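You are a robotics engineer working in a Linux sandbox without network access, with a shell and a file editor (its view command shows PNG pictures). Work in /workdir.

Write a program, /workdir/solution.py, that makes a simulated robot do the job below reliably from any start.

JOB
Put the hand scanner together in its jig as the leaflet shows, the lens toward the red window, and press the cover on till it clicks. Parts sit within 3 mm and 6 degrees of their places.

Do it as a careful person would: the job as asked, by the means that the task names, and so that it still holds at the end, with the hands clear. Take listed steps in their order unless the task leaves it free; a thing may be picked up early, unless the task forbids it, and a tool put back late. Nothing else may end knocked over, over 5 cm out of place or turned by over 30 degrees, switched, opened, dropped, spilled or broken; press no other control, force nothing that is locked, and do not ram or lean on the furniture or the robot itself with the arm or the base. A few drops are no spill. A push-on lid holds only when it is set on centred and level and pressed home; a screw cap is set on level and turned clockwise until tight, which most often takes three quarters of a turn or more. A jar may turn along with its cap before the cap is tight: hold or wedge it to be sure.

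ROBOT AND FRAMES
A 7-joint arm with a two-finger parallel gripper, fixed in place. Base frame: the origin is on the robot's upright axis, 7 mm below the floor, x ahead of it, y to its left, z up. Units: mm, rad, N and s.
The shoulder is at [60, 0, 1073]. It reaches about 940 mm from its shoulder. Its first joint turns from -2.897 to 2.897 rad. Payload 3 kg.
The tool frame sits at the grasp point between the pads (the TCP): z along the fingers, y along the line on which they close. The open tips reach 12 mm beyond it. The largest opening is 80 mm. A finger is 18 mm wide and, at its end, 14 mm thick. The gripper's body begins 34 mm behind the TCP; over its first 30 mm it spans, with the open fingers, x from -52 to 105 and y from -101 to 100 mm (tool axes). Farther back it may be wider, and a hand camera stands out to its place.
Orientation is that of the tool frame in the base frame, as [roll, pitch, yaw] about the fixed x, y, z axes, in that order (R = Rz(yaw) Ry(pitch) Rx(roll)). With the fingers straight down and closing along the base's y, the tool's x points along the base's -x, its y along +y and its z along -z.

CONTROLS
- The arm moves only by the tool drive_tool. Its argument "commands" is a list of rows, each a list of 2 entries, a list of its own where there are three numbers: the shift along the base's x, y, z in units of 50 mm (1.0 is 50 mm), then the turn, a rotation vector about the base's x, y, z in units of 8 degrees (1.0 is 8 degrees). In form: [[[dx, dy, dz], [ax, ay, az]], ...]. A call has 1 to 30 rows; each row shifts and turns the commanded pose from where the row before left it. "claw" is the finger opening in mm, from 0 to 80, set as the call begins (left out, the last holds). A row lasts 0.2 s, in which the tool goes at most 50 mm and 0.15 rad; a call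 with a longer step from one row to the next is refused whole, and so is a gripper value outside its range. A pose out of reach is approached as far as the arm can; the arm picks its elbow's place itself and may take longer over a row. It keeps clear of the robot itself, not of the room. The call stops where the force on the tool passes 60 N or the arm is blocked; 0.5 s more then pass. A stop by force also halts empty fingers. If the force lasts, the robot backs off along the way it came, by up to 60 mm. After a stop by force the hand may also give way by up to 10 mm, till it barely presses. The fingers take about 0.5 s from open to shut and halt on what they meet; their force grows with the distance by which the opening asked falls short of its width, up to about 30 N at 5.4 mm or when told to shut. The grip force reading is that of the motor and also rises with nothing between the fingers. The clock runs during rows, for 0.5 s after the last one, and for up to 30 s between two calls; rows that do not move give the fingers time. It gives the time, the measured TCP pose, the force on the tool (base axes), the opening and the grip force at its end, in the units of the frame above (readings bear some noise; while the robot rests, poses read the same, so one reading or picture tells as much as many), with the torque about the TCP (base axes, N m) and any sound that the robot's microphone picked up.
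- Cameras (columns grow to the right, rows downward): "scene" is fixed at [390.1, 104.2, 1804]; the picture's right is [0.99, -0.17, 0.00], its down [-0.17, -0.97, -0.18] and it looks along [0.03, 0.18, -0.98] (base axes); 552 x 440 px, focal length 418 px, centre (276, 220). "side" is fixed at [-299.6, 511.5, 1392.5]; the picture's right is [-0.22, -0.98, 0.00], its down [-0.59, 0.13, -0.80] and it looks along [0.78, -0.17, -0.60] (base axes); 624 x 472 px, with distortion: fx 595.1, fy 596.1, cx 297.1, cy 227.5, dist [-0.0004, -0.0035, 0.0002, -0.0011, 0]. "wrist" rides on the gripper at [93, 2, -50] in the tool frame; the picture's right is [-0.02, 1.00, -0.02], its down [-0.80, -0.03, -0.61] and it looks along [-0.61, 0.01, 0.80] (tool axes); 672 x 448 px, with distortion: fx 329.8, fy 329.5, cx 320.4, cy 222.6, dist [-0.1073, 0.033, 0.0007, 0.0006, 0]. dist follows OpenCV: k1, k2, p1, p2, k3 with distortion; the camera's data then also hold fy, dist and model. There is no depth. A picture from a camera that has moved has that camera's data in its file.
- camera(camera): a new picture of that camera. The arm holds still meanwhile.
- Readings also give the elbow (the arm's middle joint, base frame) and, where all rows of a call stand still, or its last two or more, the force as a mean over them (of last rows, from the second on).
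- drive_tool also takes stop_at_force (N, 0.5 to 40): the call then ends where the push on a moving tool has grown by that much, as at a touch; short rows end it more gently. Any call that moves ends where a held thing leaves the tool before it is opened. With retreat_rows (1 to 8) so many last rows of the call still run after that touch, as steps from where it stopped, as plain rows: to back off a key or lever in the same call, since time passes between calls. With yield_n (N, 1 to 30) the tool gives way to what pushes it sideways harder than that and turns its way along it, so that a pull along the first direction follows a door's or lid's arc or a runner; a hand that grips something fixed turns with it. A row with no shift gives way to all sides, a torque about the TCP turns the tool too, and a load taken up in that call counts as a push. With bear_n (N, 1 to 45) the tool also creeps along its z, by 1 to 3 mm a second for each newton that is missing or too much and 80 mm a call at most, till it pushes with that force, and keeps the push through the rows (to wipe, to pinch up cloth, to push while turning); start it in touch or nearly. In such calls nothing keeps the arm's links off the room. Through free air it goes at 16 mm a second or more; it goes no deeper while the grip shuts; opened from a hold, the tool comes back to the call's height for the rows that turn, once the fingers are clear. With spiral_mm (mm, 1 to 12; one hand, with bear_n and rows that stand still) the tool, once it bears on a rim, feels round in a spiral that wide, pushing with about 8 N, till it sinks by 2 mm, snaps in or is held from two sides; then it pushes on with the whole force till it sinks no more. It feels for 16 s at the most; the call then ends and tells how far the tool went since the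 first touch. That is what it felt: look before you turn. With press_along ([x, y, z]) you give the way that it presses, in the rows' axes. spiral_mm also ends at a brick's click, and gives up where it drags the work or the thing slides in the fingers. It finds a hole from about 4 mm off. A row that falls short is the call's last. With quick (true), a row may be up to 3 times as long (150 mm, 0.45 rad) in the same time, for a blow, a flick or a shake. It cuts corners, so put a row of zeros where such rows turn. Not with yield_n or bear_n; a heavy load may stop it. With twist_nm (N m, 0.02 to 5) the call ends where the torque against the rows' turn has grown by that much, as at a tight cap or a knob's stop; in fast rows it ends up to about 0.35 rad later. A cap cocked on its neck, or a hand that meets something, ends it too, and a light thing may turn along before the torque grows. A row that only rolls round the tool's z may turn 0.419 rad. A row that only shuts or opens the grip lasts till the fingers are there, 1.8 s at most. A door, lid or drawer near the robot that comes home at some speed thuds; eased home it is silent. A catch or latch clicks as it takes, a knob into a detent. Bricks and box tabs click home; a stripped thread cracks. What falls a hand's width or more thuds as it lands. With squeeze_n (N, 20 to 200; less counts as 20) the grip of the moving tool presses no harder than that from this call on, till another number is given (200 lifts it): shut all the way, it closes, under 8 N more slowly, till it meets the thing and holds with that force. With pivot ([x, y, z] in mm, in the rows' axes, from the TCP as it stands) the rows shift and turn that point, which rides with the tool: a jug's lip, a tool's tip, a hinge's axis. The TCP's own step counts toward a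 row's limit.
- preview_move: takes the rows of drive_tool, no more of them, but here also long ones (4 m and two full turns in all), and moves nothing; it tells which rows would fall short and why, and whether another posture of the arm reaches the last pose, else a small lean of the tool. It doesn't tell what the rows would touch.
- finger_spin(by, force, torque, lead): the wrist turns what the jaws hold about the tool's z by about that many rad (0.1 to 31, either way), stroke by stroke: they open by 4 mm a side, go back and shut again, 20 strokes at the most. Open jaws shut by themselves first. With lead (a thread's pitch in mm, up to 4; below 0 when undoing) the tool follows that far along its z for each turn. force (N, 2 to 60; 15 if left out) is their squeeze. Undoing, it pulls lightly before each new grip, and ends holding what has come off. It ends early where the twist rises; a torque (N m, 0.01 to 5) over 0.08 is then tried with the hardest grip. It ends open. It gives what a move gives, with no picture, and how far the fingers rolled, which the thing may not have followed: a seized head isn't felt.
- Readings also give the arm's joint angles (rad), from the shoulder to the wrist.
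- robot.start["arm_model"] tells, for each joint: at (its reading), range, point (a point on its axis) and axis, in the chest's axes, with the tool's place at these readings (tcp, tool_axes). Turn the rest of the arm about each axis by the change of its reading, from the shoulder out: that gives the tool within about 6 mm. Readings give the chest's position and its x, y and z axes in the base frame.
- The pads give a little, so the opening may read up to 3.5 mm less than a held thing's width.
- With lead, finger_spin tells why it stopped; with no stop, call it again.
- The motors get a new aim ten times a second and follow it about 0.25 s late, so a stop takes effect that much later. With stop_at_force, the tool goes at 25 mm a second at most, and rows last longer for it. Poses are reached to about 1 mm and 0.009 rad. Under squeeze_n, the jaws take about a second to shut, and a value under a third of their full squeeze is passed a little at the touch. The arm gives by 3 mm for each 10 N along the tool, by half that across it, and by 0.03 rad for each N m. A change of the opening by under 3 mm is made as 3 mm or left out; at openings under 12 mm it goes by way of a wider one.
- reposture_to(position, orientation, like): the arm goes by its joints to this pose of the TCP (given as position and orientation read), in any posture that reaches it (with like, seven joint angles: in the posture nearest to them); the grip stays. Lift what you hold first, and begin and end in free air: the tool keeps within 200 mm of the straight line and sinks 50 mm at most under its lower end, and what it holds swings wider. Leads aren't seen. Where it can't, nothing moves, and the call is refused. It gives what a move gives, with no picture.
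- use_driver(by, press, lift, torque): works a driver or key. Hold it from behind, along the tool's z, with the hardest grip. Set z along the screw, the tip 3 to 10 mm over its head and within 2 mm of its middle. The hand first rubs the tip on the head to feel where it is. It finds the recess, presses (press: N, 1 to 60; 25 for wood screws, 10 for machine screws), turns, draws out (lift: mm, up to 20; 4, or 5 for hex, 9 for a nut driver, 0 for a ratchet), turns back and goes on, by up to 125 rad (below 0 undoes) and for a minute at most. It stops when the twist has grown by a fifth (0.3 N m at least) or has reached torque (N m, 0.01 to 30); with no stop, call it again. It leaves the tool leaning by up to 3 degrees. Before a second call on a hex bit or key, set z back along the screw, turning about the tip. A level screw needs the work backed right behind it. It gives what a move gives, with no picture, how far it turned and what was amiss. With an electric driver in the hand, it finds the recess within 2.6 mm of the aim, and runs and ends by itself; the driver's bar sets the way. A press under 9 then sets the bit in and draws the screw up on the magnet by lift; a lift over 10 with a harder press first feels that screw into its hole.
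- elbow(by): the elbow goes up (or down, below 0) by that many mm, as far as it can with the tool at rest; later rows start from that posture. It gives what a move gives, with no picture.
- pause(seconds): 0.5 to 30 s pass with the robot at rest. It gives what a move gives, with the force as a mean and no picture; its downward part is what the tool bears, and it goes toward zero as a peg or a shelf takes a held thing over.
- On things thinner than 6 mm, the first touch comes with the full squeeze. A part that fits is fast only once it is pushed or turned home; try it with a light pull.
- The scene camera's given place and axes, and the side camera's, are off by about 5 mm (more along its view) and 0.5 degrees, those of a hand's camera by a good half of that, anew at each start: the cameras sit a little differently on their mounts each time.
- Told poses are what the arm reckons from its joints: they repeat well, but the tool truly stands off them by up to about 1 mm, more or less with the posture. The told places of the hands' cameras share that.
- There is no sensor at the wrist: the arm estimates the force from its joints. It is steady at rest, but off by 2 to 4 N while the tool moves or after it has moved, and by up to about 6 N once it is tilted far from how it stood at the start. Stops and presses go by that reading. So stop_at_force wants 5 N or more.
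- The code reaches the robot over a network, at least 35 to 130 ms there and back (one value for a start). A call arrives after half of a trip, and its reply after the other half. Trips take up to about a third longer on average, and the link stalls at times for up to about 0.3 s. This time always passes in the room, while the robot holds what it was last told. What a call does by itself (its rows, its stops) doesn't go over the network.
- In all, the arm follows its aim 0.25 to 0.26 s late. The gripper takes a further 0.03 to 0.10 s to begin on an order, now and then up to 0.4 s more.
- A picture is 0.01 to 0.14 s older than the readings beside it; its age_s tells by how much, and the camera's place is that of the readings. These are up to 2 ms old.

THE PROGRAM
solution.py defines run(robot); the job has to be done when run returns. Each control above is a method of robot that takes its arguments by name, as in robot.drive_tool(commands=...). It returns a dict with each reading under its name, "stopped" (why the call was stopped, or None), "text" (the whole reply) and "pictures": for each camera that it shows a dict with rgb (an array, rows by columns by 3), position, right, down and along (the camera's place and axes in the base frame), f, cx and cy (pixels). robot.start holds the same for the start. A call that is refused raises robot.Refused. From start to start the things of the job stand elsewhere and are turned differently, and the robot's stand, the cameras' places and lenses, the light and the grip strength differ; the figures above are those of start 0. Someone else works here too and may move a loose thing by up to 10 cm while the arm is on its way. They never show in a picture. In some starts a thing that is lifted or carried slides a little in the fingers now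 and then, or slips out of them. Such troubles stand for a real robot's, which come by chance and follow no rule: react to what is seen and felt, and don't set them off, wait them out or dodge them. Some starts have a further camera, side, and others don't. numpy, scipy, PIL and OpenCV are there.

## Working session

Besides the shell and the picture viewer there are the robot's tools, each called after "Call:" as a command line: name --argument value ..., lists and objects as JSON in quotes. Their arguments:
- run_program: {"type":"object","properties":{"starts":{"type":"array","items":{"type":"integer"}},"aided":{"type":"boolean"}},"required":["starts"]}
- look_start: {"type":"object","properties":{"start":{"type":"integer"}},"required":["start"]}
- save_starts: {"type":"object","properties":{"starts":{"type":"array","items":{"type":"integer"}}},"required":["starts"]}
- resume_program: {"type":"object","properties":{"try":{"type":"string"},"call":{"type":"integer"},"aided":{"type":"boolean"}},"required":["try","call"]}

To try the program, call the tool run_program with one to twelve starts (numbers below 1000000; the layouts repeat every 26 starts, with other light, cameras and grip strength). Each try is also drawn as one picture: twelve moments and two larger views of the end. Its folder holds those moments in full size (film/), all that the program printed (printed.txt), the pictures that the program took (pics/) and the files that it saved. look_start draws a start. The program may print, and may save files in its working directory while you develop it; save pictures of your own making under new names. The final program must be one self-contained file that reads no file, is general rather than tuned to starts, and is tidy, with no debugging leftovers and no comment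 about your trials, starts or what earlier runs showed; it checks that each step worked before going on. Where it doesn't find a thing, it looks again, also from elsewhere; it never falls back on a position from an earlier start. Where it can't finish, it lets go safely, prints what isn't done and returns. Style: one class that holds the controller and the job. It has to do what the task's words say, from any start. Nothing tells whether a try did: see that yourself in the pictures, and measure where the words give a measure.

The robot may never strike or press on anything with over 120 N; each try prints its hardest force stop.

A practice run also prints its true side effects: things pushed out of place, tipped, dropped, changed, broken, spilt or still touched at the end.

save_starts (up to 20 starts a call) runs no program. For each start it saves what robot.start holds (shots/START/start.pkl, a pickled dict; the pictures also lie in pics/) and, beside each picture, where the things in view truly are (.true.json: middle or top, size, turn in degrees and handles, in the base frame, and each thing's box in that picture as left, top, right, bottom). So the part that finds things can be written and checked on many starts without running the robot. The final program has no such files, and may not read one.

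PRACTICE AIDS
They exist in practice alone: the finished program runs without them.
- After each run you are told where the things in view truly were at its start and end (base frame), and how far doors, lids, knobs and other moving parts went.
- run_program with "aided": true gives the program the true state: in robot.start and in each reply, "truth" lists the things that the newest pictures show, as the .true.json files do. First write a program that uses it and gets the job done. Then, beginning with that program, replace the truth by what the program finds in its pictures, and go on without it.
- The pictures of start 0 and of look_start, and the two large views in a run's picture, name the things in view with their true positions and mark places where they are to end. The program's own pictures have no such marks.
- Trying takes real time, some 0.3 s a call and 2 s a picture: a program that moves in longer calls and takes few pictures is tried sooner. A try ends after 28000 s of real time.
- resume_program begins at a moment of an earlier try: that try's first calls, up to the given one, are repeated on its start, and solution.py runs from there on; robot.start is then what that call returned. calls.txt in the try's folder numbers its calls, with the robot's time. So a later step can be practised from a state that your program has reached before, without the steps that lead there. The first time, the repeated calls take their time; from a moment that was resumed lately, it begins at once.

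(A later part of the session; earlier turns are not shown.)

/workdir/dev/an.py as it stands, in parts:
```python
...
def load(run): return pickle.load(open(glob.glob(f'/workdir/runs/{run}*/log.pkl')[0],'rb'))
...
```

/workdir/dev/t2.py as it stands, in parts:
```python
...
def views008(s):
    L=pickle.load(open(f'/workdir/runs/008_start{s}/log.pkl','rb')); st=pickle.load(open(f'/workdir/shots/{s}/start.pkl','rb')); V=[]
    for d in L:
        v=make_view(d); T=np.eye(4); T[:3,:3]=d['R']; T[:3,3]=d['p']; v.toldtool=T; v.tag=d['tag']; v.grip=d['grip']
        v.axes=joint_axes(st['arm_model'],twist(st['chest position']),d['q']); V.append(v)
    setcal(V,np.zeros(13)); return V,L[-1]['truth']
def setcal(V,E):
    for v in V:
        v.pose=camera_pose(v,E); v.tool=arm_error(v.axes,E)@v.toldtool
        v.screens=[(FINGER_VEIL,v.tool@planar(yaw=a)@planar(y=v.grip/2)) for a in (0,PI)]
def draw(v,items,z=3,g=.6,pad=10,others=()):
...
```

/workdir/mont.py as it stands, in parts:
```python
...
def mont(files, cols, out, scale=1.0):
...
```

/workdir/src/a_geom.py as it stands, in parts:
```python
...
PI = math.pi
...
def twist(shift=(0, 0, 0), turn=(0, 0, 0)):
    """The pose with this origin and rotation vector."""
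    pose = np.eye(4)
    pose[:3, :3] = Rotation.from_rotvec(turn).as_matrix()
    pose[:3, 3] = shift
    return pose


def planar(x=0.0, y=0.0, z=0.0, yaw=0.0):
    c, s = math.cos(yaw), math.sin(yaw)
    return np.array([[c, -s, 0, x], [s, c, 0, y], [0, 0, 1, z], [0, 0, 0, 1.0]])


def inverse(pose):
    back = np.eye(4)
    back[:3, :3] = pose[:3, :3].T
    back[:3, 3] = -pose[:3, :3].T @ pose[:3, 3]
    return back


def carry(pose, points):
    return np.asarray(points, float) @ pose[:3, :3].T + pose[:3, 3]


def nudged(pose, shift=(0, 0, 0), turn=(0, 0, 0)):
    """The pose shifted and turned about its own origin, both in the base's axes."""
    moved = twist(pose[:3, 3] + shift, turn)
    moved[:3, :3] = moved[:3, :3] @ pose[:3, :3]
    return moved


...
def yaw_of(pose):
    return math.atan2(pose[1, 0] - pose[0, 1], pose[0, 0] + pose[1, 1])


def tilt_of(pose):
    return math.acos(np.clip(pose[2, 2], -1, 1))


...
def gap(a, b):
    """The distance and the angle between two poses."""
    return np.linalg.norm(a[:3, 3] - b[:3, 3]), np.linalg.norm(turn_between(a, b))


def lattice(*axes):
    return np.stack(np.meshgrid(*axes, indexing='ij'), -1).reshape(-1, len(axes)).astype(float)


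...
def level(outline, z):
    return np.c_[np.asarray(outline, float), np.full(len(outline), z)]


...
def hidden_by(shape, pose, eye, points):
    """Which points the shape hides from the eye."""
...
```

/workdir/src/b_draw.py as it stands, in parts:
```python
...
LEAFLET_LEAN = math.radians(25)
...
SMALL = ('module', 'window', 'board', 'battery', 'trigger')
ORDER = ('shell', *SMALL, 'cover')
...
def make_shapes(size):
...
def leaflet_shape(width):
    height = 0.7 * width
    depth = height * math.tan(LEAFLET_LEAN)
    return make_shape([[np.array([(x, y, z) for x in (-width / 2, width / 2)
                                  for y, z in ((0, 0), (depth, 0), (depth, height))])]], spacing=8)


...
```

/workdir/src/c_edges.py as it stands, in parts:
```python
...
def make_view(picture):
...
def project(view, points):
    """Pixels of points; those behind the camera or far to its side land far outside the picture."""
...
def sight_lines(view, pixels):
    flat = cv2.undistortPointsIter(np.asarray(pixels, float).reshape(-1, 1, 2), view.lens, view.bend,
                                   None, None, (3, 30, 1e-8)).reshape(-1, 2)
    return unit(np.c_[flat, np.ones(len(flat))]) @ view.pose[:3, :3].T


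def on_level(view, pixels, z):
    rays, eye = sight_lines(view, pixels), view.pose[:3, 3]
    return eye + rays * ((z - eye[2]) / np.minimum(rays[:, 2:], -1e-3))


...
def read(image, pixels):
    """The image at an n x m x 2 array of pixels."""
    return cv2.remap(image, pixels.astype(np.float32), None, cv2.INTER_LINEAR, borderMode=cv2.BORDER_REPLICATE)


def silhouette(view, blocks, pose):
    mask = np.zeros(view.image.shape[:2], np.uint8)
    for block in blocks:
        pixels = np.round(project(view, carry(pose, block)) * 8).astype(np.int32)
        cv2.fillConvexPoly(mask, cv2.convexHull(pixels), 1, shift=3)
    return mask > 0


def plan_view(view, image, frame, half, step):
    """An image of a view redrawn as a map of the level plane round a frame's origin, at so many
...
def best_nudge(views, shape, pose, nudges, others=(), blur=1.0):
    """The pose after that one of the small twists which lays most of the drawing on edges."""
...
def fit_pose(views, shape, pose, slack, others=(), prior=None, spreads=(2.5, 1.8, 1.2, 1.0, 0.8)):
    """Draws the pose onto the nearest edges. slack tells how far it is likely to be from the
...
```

View /workdir/v/a.png

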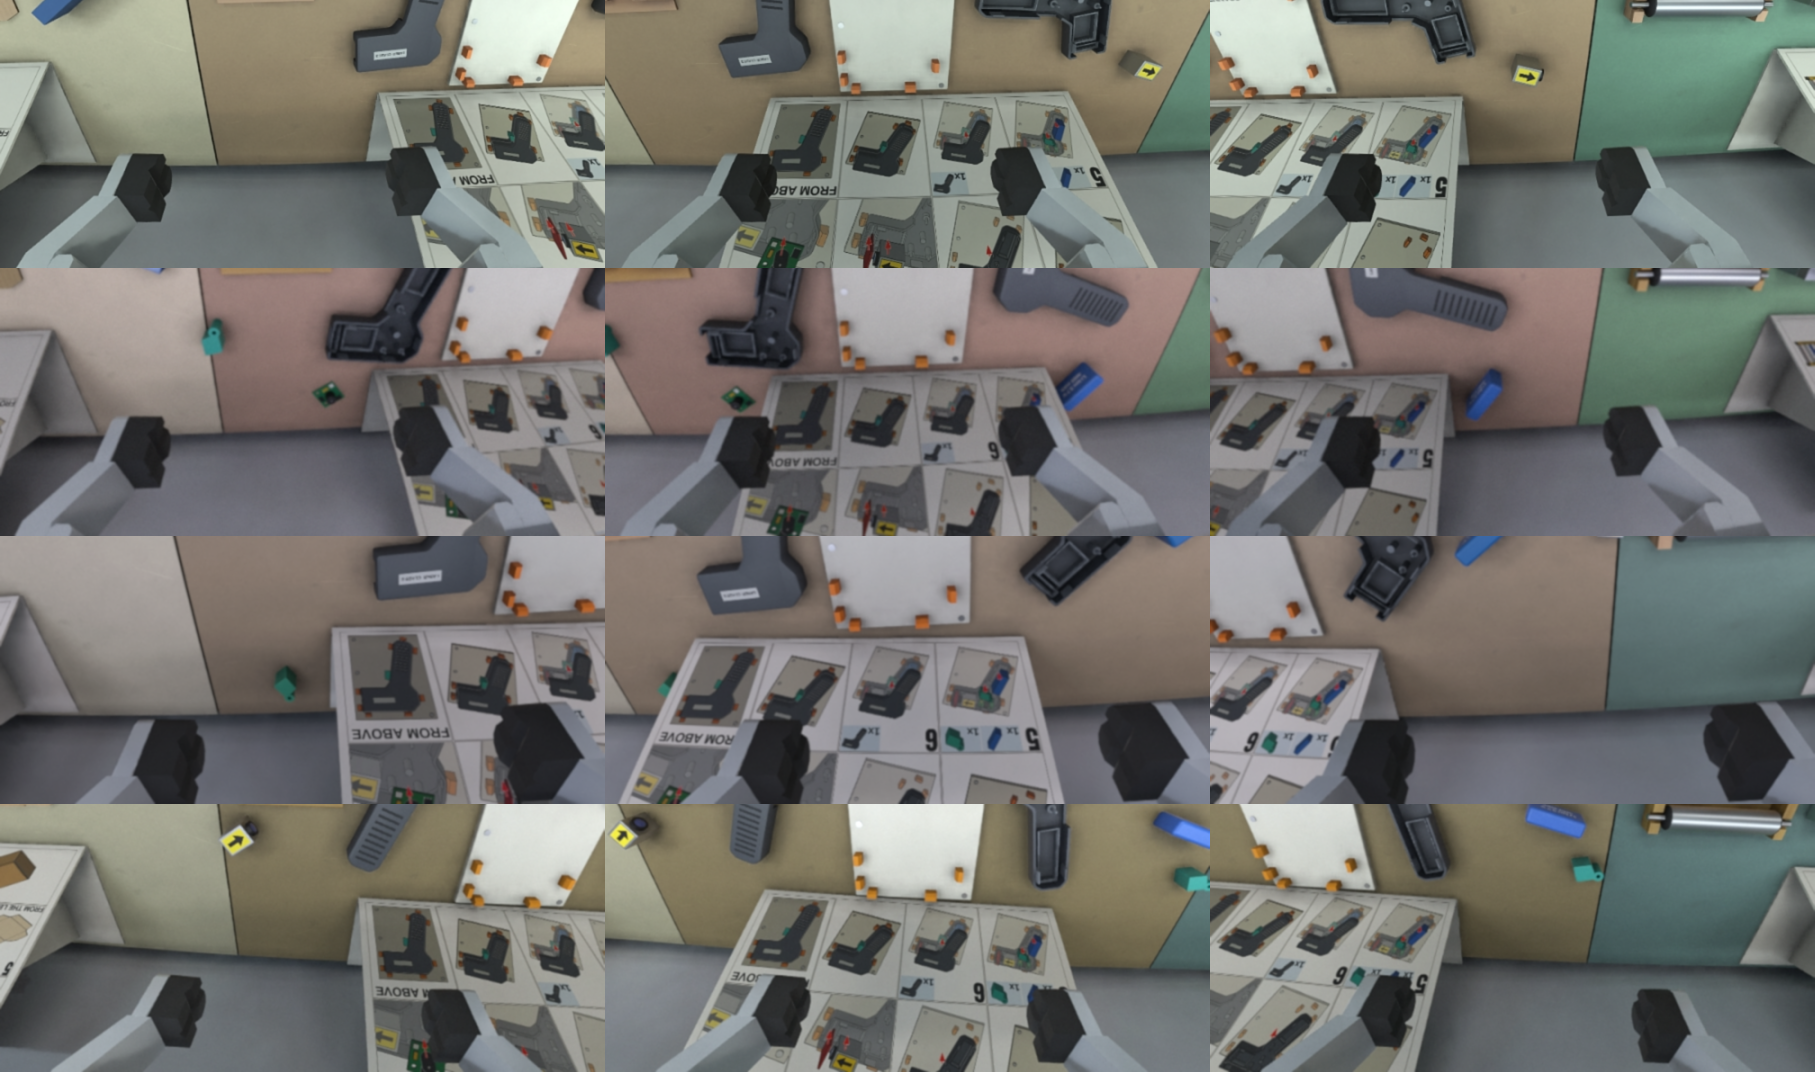

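```bash
cd /workdir && cat > src/e_parts.py <<'E'


def median_colour(view, points):
    return np.median(read(view.image, project(view, points)[None])[0], 0)


def find_line(view, image, frame, start, end, axis, places, signed=False):
    """Shifts a level line along one of a frame's axes, a little aslant too, to where the image
    changes most across it. Gives the place and the slant."""
    way = np.eye(3)[axis]
    shifts = lattice(places, np.arange(-12, 12.1, 1.5))
    share = np.linspace(-1, 1, 40)
    points = np.linspace(start, end, 40) + (shifts[:, :1] + shifts[:, 1:] * share)[..., None] * way
    before, after = (read(image, project(view, carry(frame, points + side * way))) for side in (-1.5, 1.5))
    change = (after - before).mean(1) if signed else np.median(np.abs(after - before).max(2), 1)
    place, slant = shifts[change.argmax()]
    return place, 2 * slant / math.dist(start, end)


def find_bench(left, middle, right, jig, size):
    """The bench's lowest and highest x and y in the jig's axes, from three views."""
    def line(view, *where):
        return find_line(view, np.log(view.image + 15), jig, *where)[0]

    front = line(middle, (-220, 0, 0), (220, 0, 0), 1, np.arange(-260, -120 * size))
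    ends, backs = [], []
    for view, way in ((left, -1), (right, 1)):
        ends.append(line(view, (0, -20, 0), (0, 200, 0), 0, way * np.arange(300, 560)))
        backs.append(line(view, (ends[-1] - 120, 0, 0), (ends[-1] + 120, 0, 0), 1, np.arange(170, 340)))
    return np.array([[ends[0], front], [ends[1], min(backs)]])


def find_leaflet(view, jig, size, bench, white):
    """The leaflet's shape and pose. It stands behind the jig and is less warm than the bench."""
    logs = np.log((view.image + 3) / white)
    wood = np.log(median_colour(view, carry(jig, level(lattice(range(-200, 200, 5), [bench[0, 1] + 8]), 0))) / white)
    warmth = (logs[..., 0] - logs[..., 2]) / max(wood[0] - wood[2], 0.1)
    paper = np.float32((warmth > -0.25) & (warmth < 0.7) & (logs[..., 2] > wood[2] - 0.2))
    foot, slant = find_line(view, paper, jig, (-200, 0, 0), (200, 0, 0), 1, np.arange(108 * size, 200), True)
    frame = jig @ planar(y=foot - 1.5, yaw=slant)
    xs, ups = np.arange(0.8 * bench[0, 0], 0.8 * bench[1, 0]), np.arange(4, 45)
    face = carry(frame @ twist(turn=(-LEAFLET_LEAN, 0, 0)), lattice(xs, [0], ups)).reshape(len(xs), -1, 3)
    blank = ndimage.binary_opening(read(paper, project(view, face)).mean(1) > 0.5, np.ones(3))
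    low, high = xs[blank | (np.abs(xs) < 100)][[0, -1]]
    return leaflet_shape(high - low + 4), frame @ planar(x=(low + high) / 2)


def find_tray(views, shape, jig, bench):
    """The pose of the tray, which lies square to the bench, and the share of edges that match."""
    found = []
    for view in views:
        frame = jig @ planar(*bench.mean(0), shape.blocks[0][:, 2].max())
        plan = plan_view(view, np.log(view.image + 15), frame, np.ptp(bench, axis=0) / 2, 1.5)
        length, width = np.rint(shape.half[:2] / 1.5).astype(int)
        score = 1.0
        for axis, reach, span in ((0, width, length), (1, length, width)):
            change = np.minimum(np.abs(np.gradient(plan.image, axis=axis)).max(2), 0.05)
            change -= np.minimum(np.abs(np.gradient(plan.image, axis=1 - axis)).max(2), 0.05)
            lines = np.maximum(ndimage.uniform_filter1d(change * plan.seen, 2 * span, 1 - axis), 0.002)
            score = score * np.roll(lines, reach, axis) * np.roll(lines, -reach, axis)
        row, column = np.unravel_index(score.argmax(), score.shape)
        pose = planar(*on_level(plan, (column, row), frame[2, 3])[0, :2], jig[2, 3], yaw_of(jig))
        found.append(fit_pose([view], shape, pose, [2, 2, 0.1, 1e-4, 1e-4, 0.01]))
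    return max(found, key=lambda fit: fit[1])
E
cd dev && cat > t4.py <<'E'
from t2 import *
C=pickle.load(open('cal008.pkl','rb')); ims=[]
for s in range(12):
    V,tr=views008(s); T,k,E=C[s]; setcal(V,E); S=make_shapes(k)
    white=median_colour(V[2],carry(T,k*level(lattice(range(-50,50,5),range(-80,80,5)),8)))
    B=find_bench(V[0],V[2],V[1],T,k); sh,P=find_leaflet(V[2],T,k,B,white); R=inverse(T)@P
    lf=carry(inverse(T),tr['leaflet']['centre']); w,d,_=tr['leaflet']['size']
    Tt,m=find_tray(V[:3],S['tray'],T,B)
    print(s,B.ravel(),round(R[1,3]-lf[1]+d/2,1),(R[0,3]+np.array([-1,1])*sh.half[0]-lf[0]-[-w/2,w/2]).round(1),round(tr['leaflet']['yaw']-math.degrees(yaw_of(P)),1),(inverse(T)@Tt)[:2,3].round(1),round(m,2))
    if s<6: ims.append(draw([v for v in V if v.tag=='window'][0],[(S['tray'],Tt)],z=500))
mont(ims,3,'../v/a.png',.9)
E
python3 t4.py
```

```text
0 [-419. -141.  419.  242.] -0.4 [-8.5  3.5] 0.2 [323.9 -50.6] 0.72
1 [-418. -141.  420.  243.] -0.1 [-8.6  2.4] -0.0 [324.1 -51. ] 0.54
2 [-418. -141.  419.  243.] -0.2 [-6.5  4.5] -0.0 [323.4 -50.5] 0.68
3 [-419. -141.  419.  243.] 0.9 [-6.3  5.7] -0.5 [323.7 -51.1] 0.58
4 [-419. -141.  419.  243.] 0.8 [-2.6  9.4] 0.4 [323.3 -50.8] 0.72
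5 [-419. -141.  419.  244.] -0.5 [-5.4  6.6] 0.0 [323.8 -50.7] 0.61
6 [-418. -108.  419.  242.] -14.7 [-5.6  3.4] 3.8 [324.1 -51.4] 0.6
7 [-418. -140.  418.  241.] 0.3 [-5.3  4.7] -0.1 [323.5 -49.9] 0.7
8 [-418. -141.  419.  242.] 1.0 [-8.5  3.5] -0.1 [323.7 -50.6] 0.68
9 [-418. -141.  418.  243.] -1.0 [-8.1  2.9] -0.1 [323.  -51.2] 0.57
10 [-419. -140.  419.  242.] -0.0 [-6.4  6.6] -0.4 [323.2 -50.4] 0.67
11 [-418. -141.  418.  242.] -1.3 [-6.2  4.8] 0.1 [323.2 -50.6] 0.67
```

View /workdir/v/a.png

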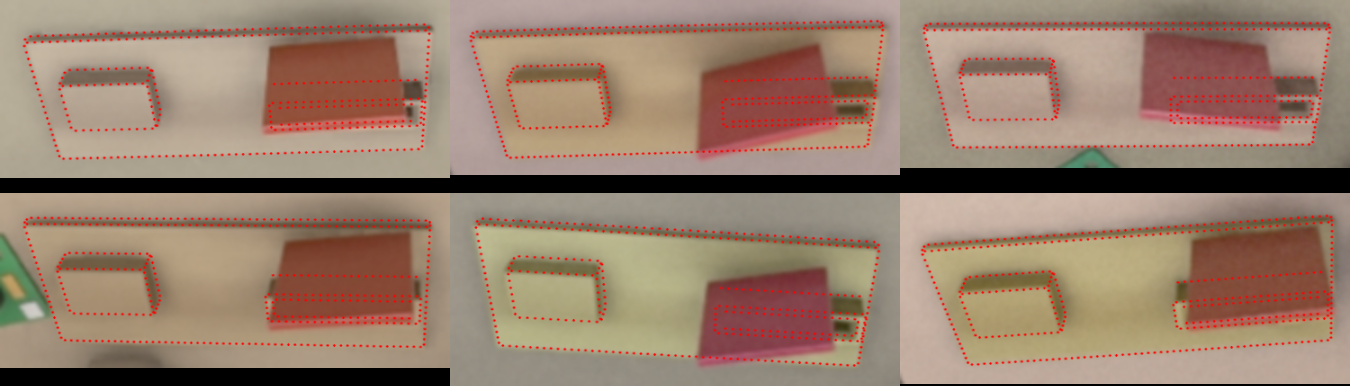

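```bash
cd /workdir/dev && cat > t5.py <<'E'
from t2 import *
for s in range(26):
    st=pickle.load(open(f'/workdir/shots/{s}/start.pkl','rb')); v=make_view(st['pictures']['wrist']); T=twist(st['position'],Rotation.from_euler('xyz',st['orientation']).as_rotvec()); B=inverse(T)@v.told
    print(s,v.image.shape[:2],v.lens[0,0].round(),v.lens[:2,2].round(),v.bend[:2].round(2),B[:3,3].round(),round(math.degrees(math.atan2(-B[0,2],B[2,2]))),end=' | ' if s%2==0 else '\n')
E
python3 t5.py
```

```text
0 (448, 672) 330.0 [320. 223.] [-0.11  0.03] [ 93.   1. -50.] 37 | 1 (448, 672) 334.0 [324. 223.] [-0.08  0.01] [ 92.  -3. -51.] 39
2 (448, 672) 323.0 [355. 224.] [-0.07  0.03] [ 86.  -5. -52.] 32 | 3 (448, 672) 343.0 [328. 228.] [-0.05  0.01] [ 90.  -3. -51.] 33
4 (448, 672) 309.0 [331. 232.] [-0.08  0.02] [ 87.  -2. -53.] 38 | 5 (448, 672) 342.0 [330. 221.] [-0.1   0.03] [ 85.   4. -48.] 38
6 (448, 672) 396.0 [331. 211.] [-0.09  0.01] [ 85.  -5. -53.] 33 | 7 (448, 672) 314.0 [335. 230.] [-0.07  0.01] [ 92.   2. -53.] 39
8 (448, 672) 355.0 [342. 218.] [-0.08  0.01] [ 83.   2. -48.] 36 | 9 (448, 672) 372.0 [321. 229.] [-0.05  0.01] [ 87.  -4. -50.] 33
10 (448, 672) 318.0 [341. 220.] [-0.09  0.02] [ 89.   3. -49.] 31 | 11 (448, 672) 329.0 [339. 225.] [-0.1   0.02] [ 90.  -4. -49.] 31
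12 (448, 672) 288.0 [329. 224.] [-0.06  0.03] [ 90.  -0. -49.] 39 | 13 (448, 672) 335.0 [349. 226.] [-0.05  0.04] [ 84.   3. -49.] 30
14 (448, 672) 328.0 [327. 227.] [-0.04  0.02] [ 86.  -6. -53.] 31 | 15 (448, 672) 307.0 [339. 232.] [-0.1   0.06] [ 86.   1. -49.] 32
16 (448, 672) 368.0 [322. 220.] [-0.04  0.01] [ 93.   4. -50.] 34 | 17 (448, 672) 343.0 [334. 231.] [-0.1   0.03] [ 88.   1. -52.] 32
18 (448, 672) 319.0 [331. 230.] [-0.04 -0.01] [ 85.   2. -49.] 35 | 19 (448, 672) 316.0 [331. 221.] [-0.06  0.  ] [ 87.  -1. -52.] 38
20 (448, 672) 355.0 [324. 213.] [-0.1   0.03] [ 92.  -1. -49.] 29 | 21 (448, 672) 338.0 [331. 224.] [-0.04 -0.  ] [ 84.  -6. -49.] 36
22 (448, 672) 307.0 [321. 230.] [-0.09  0.03] [ 92.   2. -50.] 37 | 23 (448, 672) 315.0 [327. 225.] [-0.1   0.03] [ 85.  -5. -52.] 36
24 (448, 672) 319.0 [349. 222.] [-0.06  0.03] [ 86.   1. -48.] 32 | 25 (448, 672) 306.0 [336. 225.] [-0.1   0.03] [ 90.   5. -53.] 35
```

```bash
cd /workdir && cat >> src/e_parts.py <<'E'


# Hue range in degrees and least saturation, with the jig's plate taken as white.
COLOURS = {'module': (38, 68, 0.55), 'window': (-25, 19, 0.5), 'board': (120, 168, 0.4),
           'trigger': (148, 195, 0.42), 'battery': (200, 240, 0.45)}
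UPRIGHT, UPSIDE_DOWN = np.eye(4), twist(turn=(PI, 0, 0))
ON_SIDE = [twist(turn=(way * PI / 2, 0, 0)) for way in (1, -1)]
ON_END = [twist(turn=(0, way * PI / 2, 0)) for way in (1, -1)]
RESTS = {'shell': [UPRIGHT, UPSIDE_DOWN], 'cover': [UPRIGHT, UPSIDE_DOWN], 'board': [UPRIGHT, UPSIDE_DOWN],
         'module': [UPRIGHT, *ON_SIDE, *ON_END], 'trigger': [UPRIGHT, *ON_SIDE, UPSIDE_DOWN],
         'battery': [UPRIGHT, ON_END[0]], 'window': [UPRIGHT, ON_END[0]]}


def paint_of(view, name):
    """The pixels that have a part's colour."""
    hue, saturation, value = np.moveaxis(view.tones, 2, 0)
    if name not in COLOURS:
        return (saturation < 0.42) & ((value < 0.25) | ((np.abs(hue - 230) < 40) & (saturation > 0.04) & (value < 0.72)))
    low, high, least = COLOURS[name]
    return ((hue - low) % 360 < high - low) & (saturation > least) & (value > (0.35 if name == 'module' else 0.1))


def paint_match(view, shape, pose, others=()):
    """The share of a part's coloured faces that show its colour; None where they are out of sight."""
    rows, columns = np.nonzero(silhouette(view, shape.painted, pose))
    keep = slice(None, None, 1 + len(rows) // 400)
    rows, columns, eye = rows[keep], columns[keep], view.pose[:3, 3]
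    if len(rows) < 12:
        return None
    distance = np.linalg.norm(carry(pose, np.vstack(shape.painted).mean(0)) - eye)
    points = eye + distance * sight_lines(view, np.c_[columns, rows])
    seen = np.ones(len(points), bool)
    for screen, place in [*view.screens, *others]:
        seen &= ~hidden_by(screen, place, eye, points)
    return paint_of(view, shape.name)[rows, columns][seen].mean() if seen.mean() > 0.15 else None


def standing(shape, rest, x, y, z, yaw):
    """The pose in which a part rests on one of its faces at height z with its middle over x, y."""
    pose = planar(yaw=yaw) @ rest
    return nudged(pose, np.r_[[x, y] - carry(pose, shape.middle)[:2], z + 0.5 - carry(pose, shape.corners)[:, 2].min()])


def guess_poses(view, shape, mask, floor):
    """Lays a part's outline, on each face and at each turn, over the blobs of a mask. Gives the
    overlaps and poses."""
    small = shape.name in SMALL
    labels, _ = ndimage.label(ndimage.binary_closing(mask, iterations=2) | mask)
    step, guesses = shape.radius / 24, []
    for index, area in enumerate(np.bincount(labels.ravel())[1:], 1):
        if area < 25:
            continue
        pixels = np.argwhere(labels == index)[:, ::-1]
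        spots = on_level(view, pixels[::1 + area // 300], floor(None) + shape.middle[2])
        middle, half = (spots.min(0) + spots.max(0)) / 2, np.ptp(spots, axis=0)[:2] / 2
        if not 0.3 < np.linalg.norm(half) / shape.radius < (2.6 if small else 9):
            continue
        ground = floor(middle)
        plan = plan_view(view, mask, planar(*middle), half + 2.2 * shape.radius, step)
        image = np.where(plan.seen, plan.image, np.float32(0.3))
        for rest in RESTS[shape.name]:
            turns = []
            for yaw in np.arange(0, 2 * PI, PI / (12 if small else 24)):
                pose = standing(shape, rest, *middle[:2], ground, yaw)
                inside = silhouette(plan, shape.painted, pose)
                around = ndimage.binary_dilation(inside, iterations=4)
                rows, columns = ndimage.find_objects(around.astype(int))[0]
                stencil = np.float32(2.0 * inside - around)[rows, columns] / max(inside.sum(), 30)
                _, overlap, _, corner = cv2.minMaxLoc(cv2.matchTemplate(image, stencil, cv2.TM_CCORR))
                height = carry(pose, np.vstack(shape.painted).mean(0))[2]
                start, end = on_level(plan, [(columns.start, rows.start), corner], height)
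                turns.append((overlap * min(1, inside.sum() / (image * (image > 0.5)).sum()) ** (0.3 * small),
                              nudged(pose, end - start)))
            overlaps = np.array([turn[0] for turn in turns])
            peaks = overlaps >= ndimage.maximum_filter1d(overlaps, 3, mode='wrap')
            guesses += [turn for turn, peak in zip(turns, peaks) if peak and turn[0] > 0.25]
    return sorted(guesses, key=lambda guess: -guess[0])


def flat_nudges(reach, turn):
    """Level shifts and turns up to these sizes."""
    shifts = np.linspace(-reach, reach, 13)
    return lattice(shifts, shifts, [0], [0], [0], np.linspace(-turn, turn, 7))


def find_part(view, shape, mask, floor, others=()):
    """The likeliest pose of a loose part in one view, and how well it matches."""
    best = (None, 0.0)
    for overlap, pose in guess_poses(view, shape, mask, floor)[:12 if shape.name in SMALL else 4]:
        pose = best_nudge([view], shape, pose, flat_nudges(2 + shape.radius / 22, 4.5 / shape.radius + 0.02), others)
        pose, match = fit_pose([view], shape, pose, [2, 2, 0.3, 0.004, 0.004, 0.1], others)
        match += 0.3 * (overlap - 0.6) - 0.04 * (tilt_of(pose) > 0.5)
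        if match > best[1]:
            best = (pose, match)
    return best
E
cd dev && cat > t4.py <<'E'
from t2 import *
C=pickle.load(open('cal008.pkl','rb')); ims=[]; PP=pickle.load(open('poses008.pkl','rb'))
for s in range(12):
    V,tr=views008(s); T,k,E=C[s]; setcal(V,E); S=make_shapes(k)
    white=median_colour(V[2],carry(T,k*level(lattice(range(-50,50,5),range(-80,80,5)),8)))
    B=np.array([[-419,-141],[419,242.]]); sh,P=find_leaflet(V[2],T,k,B,white)
    Tt,m=find_tray(V[:3],S['tray'],T,B)
    def floor(p):
        if p is not None:
            for n,Q in (('jig',T),('tray',Tt)):
                if (np.abs(carry(inverse(Q),p))[:2]<S[n].half[:2]).all(): return T[2,3]+S[n].blocks[0][:,2].max()
        return T[2,3]
    for v in V[:3]:
        v.tones=cv2.cvtColor(np.float32(v.image/white),cv2.COLOR_RGB2HSV)
        h,w=v.image.shape[:2]; px=lattice(range(1,h,4),range(1,w,4))[:,::-1]+.5; g=on_level(v,px,T[2,3]+12); q=carry(inverse(T),g)[:,:2]
        ok=((q>B[0]-[150,20])&(q<B[1]+[150,25])).all(1)
        for a,b in [*v.screens,(sh,P),(S['jig'],T)]: ok&=~hidden_by(a,b,v.pose[:3,3],g)
        v.open=cv2.resize(np.uint8(ok.reshape(h//4,-1)),(w,h),interpolation=0)>0
    o=[];t=time.time()
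    for n in ORDER:
        r=[find_part(v,S[n],paint_of(v,n)&v.open,floor) for v in V[:3]]; txt=''
        for Q,m in r:
            if Q is None: txt+='  - '; continue
            d,a=gap(Q,PP[s,n]); good=d<4 and (a<.12 or n in('battery','window') and a>3.02 and tilt_of(Q)<.1)
            txt+=f'{100*m:3.0f}'+(' ' if good else 'x' if d>45 else '?')
        o.append(txt)
    print(f'{s:2d}','|'.join(o),round(time.time()-t,1))
E
python3 t4.py
```

```text
Traceback (most recent call last):
  File "/workdir/dev/t4.py", line 21, in <module>
    r=[find_part(v,S[n],paint_of(v,n)&v.open,floor) for v in V[:3]]; txt=''
       ~~~~~~~~~^^^^^^^^^^^^^^^^^^^^^^^^^^^^^^^^^^^
  File "<string>", line 749, in find_part
  File "<string>", line 729, in guess_poses
cv2.error: OpenCV(4.12.0) /io/opencv/modules/imgproc/src/templmatch.cpp:1168: error: (-215:Assertion failed) (depth == CV_8U || depth == CV_32F) && type == _templ.type() && _img.dims() <= 2 in function 'matchTemplate'
```

```bash
cd /workdir && sed -i 's|stencil = np.float32(2.0 \* inside - around)\[rows, columns\] / max(inside.sum(), 30)|stencil = np.float32((2.0 * inside - around)[rows, columns] / max(inside.sum(), 30))|' src/e_parts.py && cd dev && export OMP_NUM_THREADS=1 OPENBLAS_NUM_THREADS=1 && python3 t4.py
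```

```text
 0  86  45x 85 | 68   -  65 |  -  71  63 |  -  73   - | 89  47x 55?|  -  70  87 | 51x 95  97  6.1
 1  34x 69  69 | 76   -  68 |  -  65  76 |  -  65   - | 80  59x 80 |  -  77  53 | 83  50x 85  5.9
 2  80  39x 78 | 70   -  68 |  -   -  66 |  -  45x 32?| 86  29x 87 |  -  84  80 | 52x 90  91  6.8
 3  42x 81  81 |  -  70  62 |  -   -  60 |  -   -   - | 80  65x 88 | 87   -  84 | 89  51x 92  5.4
 4  79  46x 79 | 66   -  72 |  -  74  76 | 39x 76  73 | 47x 87  88 | 81   -  85 | 55x 92  94  6.6
 5  76  35x 77 |  -  70  70 |  -  57  54?| 39x  -  31x| 89  54x 88 | 86   -  84 | 52x 93  90  6.0
 6  75  36x 73 | 74   -   - |  -   -   - |  -  40x 11x| 82  49x 82 |  -  76  33?| 46x 86  89  5.3
 7  81  48x 82 | 67  74  75 |  -  65  43?| 44x 75  53x| 86  65x 94 | 85   -  86 | 56x 94  96  8.0
 8  79  42x 81 | 71   -  75 |  -   -  71 |  -  74   - | 71  68x 79 |  -  83  83 | 49x 90  93  5.9
 9  37x 76  74 |  -  78  78 |  -  70   - | 73  73  76 | 89  56x 88 | 91  35x 49x| 90  52x 88  6.4
10  78  32x 80 |  -  61  64 |  -   -  37?|  -  71   - | 78  53x 81 | 88   -  68?| 51x 89  89  6.0
11  34x 71  74 |  -  59  60 |  -   -  62 | 43x 62  61 | 80  71x 69 | 78   -  83 | 82  54x 84  7.0
```

```bash
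cd /workdir && python3 - <<'E'
s=open('src/e_parts.py').read()
i=s.index('def guess_poses(')
s=s[:i]+'''def blobs_of(mask, convex):
    """The separate patches of a mask, if wanted each filled out to its convex hull."""
    labels, _ = ndimage.label(ndimage.binary_dilation(ndimage.binary_opening(mask, np.ones((2, 2))), iterations=3))
    labels *= mask
    for index in 1 + np.flatnonzero(np.bincount(labels.ravel())[1:] >= 20):
        blob = np.uint8(labels == index)
        yield cv2.fillConvexPoly(blob, cv2.convexHull(cv2.findNonZero(blob)), 1) if convex else blob


def guess_poses(view, shape, mask, floor):
    """Lays a part's outline, on each face and at each turn, over the patches of a mask. Gives the
    overlaps and poses. floor tells the height of the surface at a point."""
    small, guesses = shape.name in SMALL, []
    for blob in blobs_of(mask, small):
        rim = cv2.convexHull(cv2.findNonZero(blob))
        spots = on_level(view, rim, floor(view.pose[:3, 3]) + shape.middle[2])
        middle, half = (spots.min(0) + spots.max(0)) / 2, np.ptp(spots, axis=0)[:2] / 2
        if not 0.25 < np.linalg.norm(half) / shape.radius < (2.6 if small else 9):
            continue
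        plan = plan_view(view, blob, planar(*middle), half + 2.2 * shape.radius, shape.radius / 24)
        image = np.where(plan.seen, plan.image, np.float32(0 if small else 0.3))
        for rest in RESTS[shape.name]:
            overlaps, poses = [], []
            for yaw in np.arange(0, 2 * PI, PI / (12 if small else 24)):
                pose = standing(shape, rest, *middle[:2], floor(middle), yaw)
                inside = silhouette(plan, shape.painted, pose)
                around = cv2.dilate(np.uint8(inside), np.ones((1, 1) if small else (7, 7)))
                x, y, width, height = cv2.boundingRect(around)
                stencil = np.float32(2.0 * inside - around)[y:y + height + 1, x:x + width + 1]
                _, shared, _, corner = cv2.minMaxLoc(cv2.matchTemplate(image, stencil, cv2.TM_CCORR))
                start, end = on_level(plan, [(x, y), corner], carry(pose, np.vstack(shape.painted).mean(0))[2])
                overlaps.append(shared / (1 + inside.sum() + small * (image.sum() - shared)))
                poses.append(nudged(pose, end - start))
            peaks = overlaps >= np.maximum(ndimage.maximum_filter1d(overlaps, 3, mode='wrap'), 0.25)
            guesses += [(overlaps[i], poses[i]) for i in np.flatnonzero(peaks)]
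    return sorted(guesses, key=lambda guess: 0.1 * (tilt_of(guess[1]) > 0.5) - guess[0])


def flat_nudges(reach, turn):
    """Level shifts and turns up to these sizes."""
    shifts = np.linspace(-reach, reach, 13)
    return lattice(shifts, shifts, [0], [0], [0], np.linspace(-turn, turn, 9))


def find_part(views, shape, floor, others=()):
    """The places at which a loose part may be, as matches and poses, the likeliest first."""
    found = []
    for view in views:
        fits = []
        guesses = guess_poses(view, shape, paint_of(view, shape.name) & view.open, floor)
        for overlap, pose in guesses[:12 if shape.name in SMALL else 3]:
            nudges = flat_nudges(3 + shape.radius / 25, 5 / shape.radius + 0.02)
            pose, match = fit_pose([view], shape, best_nudge([view], shape, pose, nudges, others), LYING, others)
            fits.append((match + 0.3 * overlap, overlap, pose))
        for _, overlap, pose in sorted(fits, key=lambda fit: -fit[0])[:2]:
            pose, match = fit_pose(views, shape, pose, LEANING, others)
            found.append((match + 0.3 * (overlap - 0.75), pose))
    return sorted(found, key=lambda place: -place[0])
'''
s=s.replace("\n\ndef paint_of(","""
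LYING, LEANING = [2, 2, 0.3, 0.004, 0.004, 0.1], [2, 2, 1.5, 0.015, 0.015, 0.1]


def paint_of(""",1).replace("ON_END[0]]}\n\nLYING","ON_END[0]]}\nLYING")
open('src/e_parts.py','w').write(s)
s=open('dev/t4.py').read()
s=s.replace("r=[find_part(v,S[n],paint_of(v,n)&v.open,floor) for v in V[:3]]; txt=''","r=find_part(V[:3],S[n],floor); R={' ':0,'?':0,'x':0}")
s=s.replace("for Q,m in r:","for m,Q in r:").replace("txt+=f'{100*m:3.0f}'+(' ' if good else 'x' if d>45 else '?')","c=' ' if good else 'x' if d>45 else '?'; R[c]=max(R[c],m)").replace("o.append(txt)","o.append(''.join(f'{100*m:3.0f}'+c if m else '  - ' for c,m in R.items()))")
open('dev/t4.py','w').write(s)
E
cd dev && export OMP_NUM_THREADS=1 OPENBLAS_NUM_THREADS=1 && python3 t4.py
```

```text
 0  81   -  36x| 77  60?  - | 73  43?  - | 74  46?  - | 88  23? 43x| 84  51?  - | 92   -  48x 5.5
 1  65   -  31x| 76  60?  - | 78   -   - | 70  47?  - | 83   -  73x| 78  54?  - | 80   -  43x 6.1
 2  76   -  36x| 72  64?  - | 78   -   - | 75  41? 32x| 93   -  40x| 83  51?  - | 87   -  51x 7.3
 3  77   -  40x| 73  58?  - | 70   -   - |  -   -   - | 90   -  65x| 88  49?  - | 87   -  46x 6.1
 4  75   -  37x| 70  63?  - | 85   -   - | 82   -  26x| 94   -  44x| 86  55?  - | 89   -  53x 6.6
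 5  72   -  39x| 74  56?  - | 58  48?  - | 74  44? 31x| 93   -  52x| 87  53?  - | 87   -  48x 6.3
 6  69   -  28x| 76  67?  - |  -   -   - |  -   -  27x| 84   -  45x| 64  38?  - | 83   -  41x 6.4
 7  78   -  40x| 79  66?  - | 75  61?  - | 82  62? 43x| 95   -  52x| 88  58?  - | 90   -  54x 8.3
 8  76   -  33x| 73  62?  - | 79   -   - | 79  71?  - | 82   -  73x| 85  54?  - | 88   -  47x 6.0
 9  73   -  31x| 83  66?  - | 69   -   - | 83  46?  - | 94   -  23x| 87  39? 41x| 84   -  53x 6.4
10  75   -  30x| 66  59?  - | 69   -   - |  -  59?  - | 84   -  63x| 85  55?  - | 85   -  45x 6.3
11  68   -  36x| 63  53?  - | 71   -   - | 66  53? 35x| 80  45? 65x| 84  49?  - | 80   -  48x 7.3
```

```bash
cd /workdir/dev && python3 - <<'E'
s=open('t4.py').read()
s=s.replace("for s in range(12):","for s in (3,5,6,10,11,8):")
i=s.index("    o=[];t=time.time()")
s=s[:i]+'''    for n in ('module','window','board'):
        v=min(V[:3],key=lambda v:np.linalg.norm(v.pose[:3,3]-PP[s,n][:3,3])); c=project(v,carry(PP[s,n],S[n].middle)); print(s,n,c.round())
        cr=lambda im:cv2.resize(cv2.getRectSubPix(np.uint8(im),(64,64),tuple(c)),None,fx=3,fy=3,interpolation=0)
        ims.append(np.vstack([cr(np.clip(v.image[:,:,::-1],0,255)),cr(np.dstack([v.open*120,paint_of(v,n)*255,paint_of(v,n)*255]))]))
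mont(ims,9,'../v/a.png')
'''
open('t5.py','w').write(s)
E
python3 t5.py
```

```text
3 module [270. 197.]
3 window [342. 129.]
3 board [227. 148.]
5 module [291. 270.]
5 window [339. 107.]
5 board [263. 220.]
6 module [443. 123.]
6 window [305.  96.]
6 board [288.  39.]
10 module [268. 183.]
10 window [363. 120.]
10 board [250.  70.]
11 module [331. 256.]
11 window [338. 128.]
11 board [341. 294.]
8 module [362. 298.]
8 window [323. 108.]
8 board [226. 194.]
```

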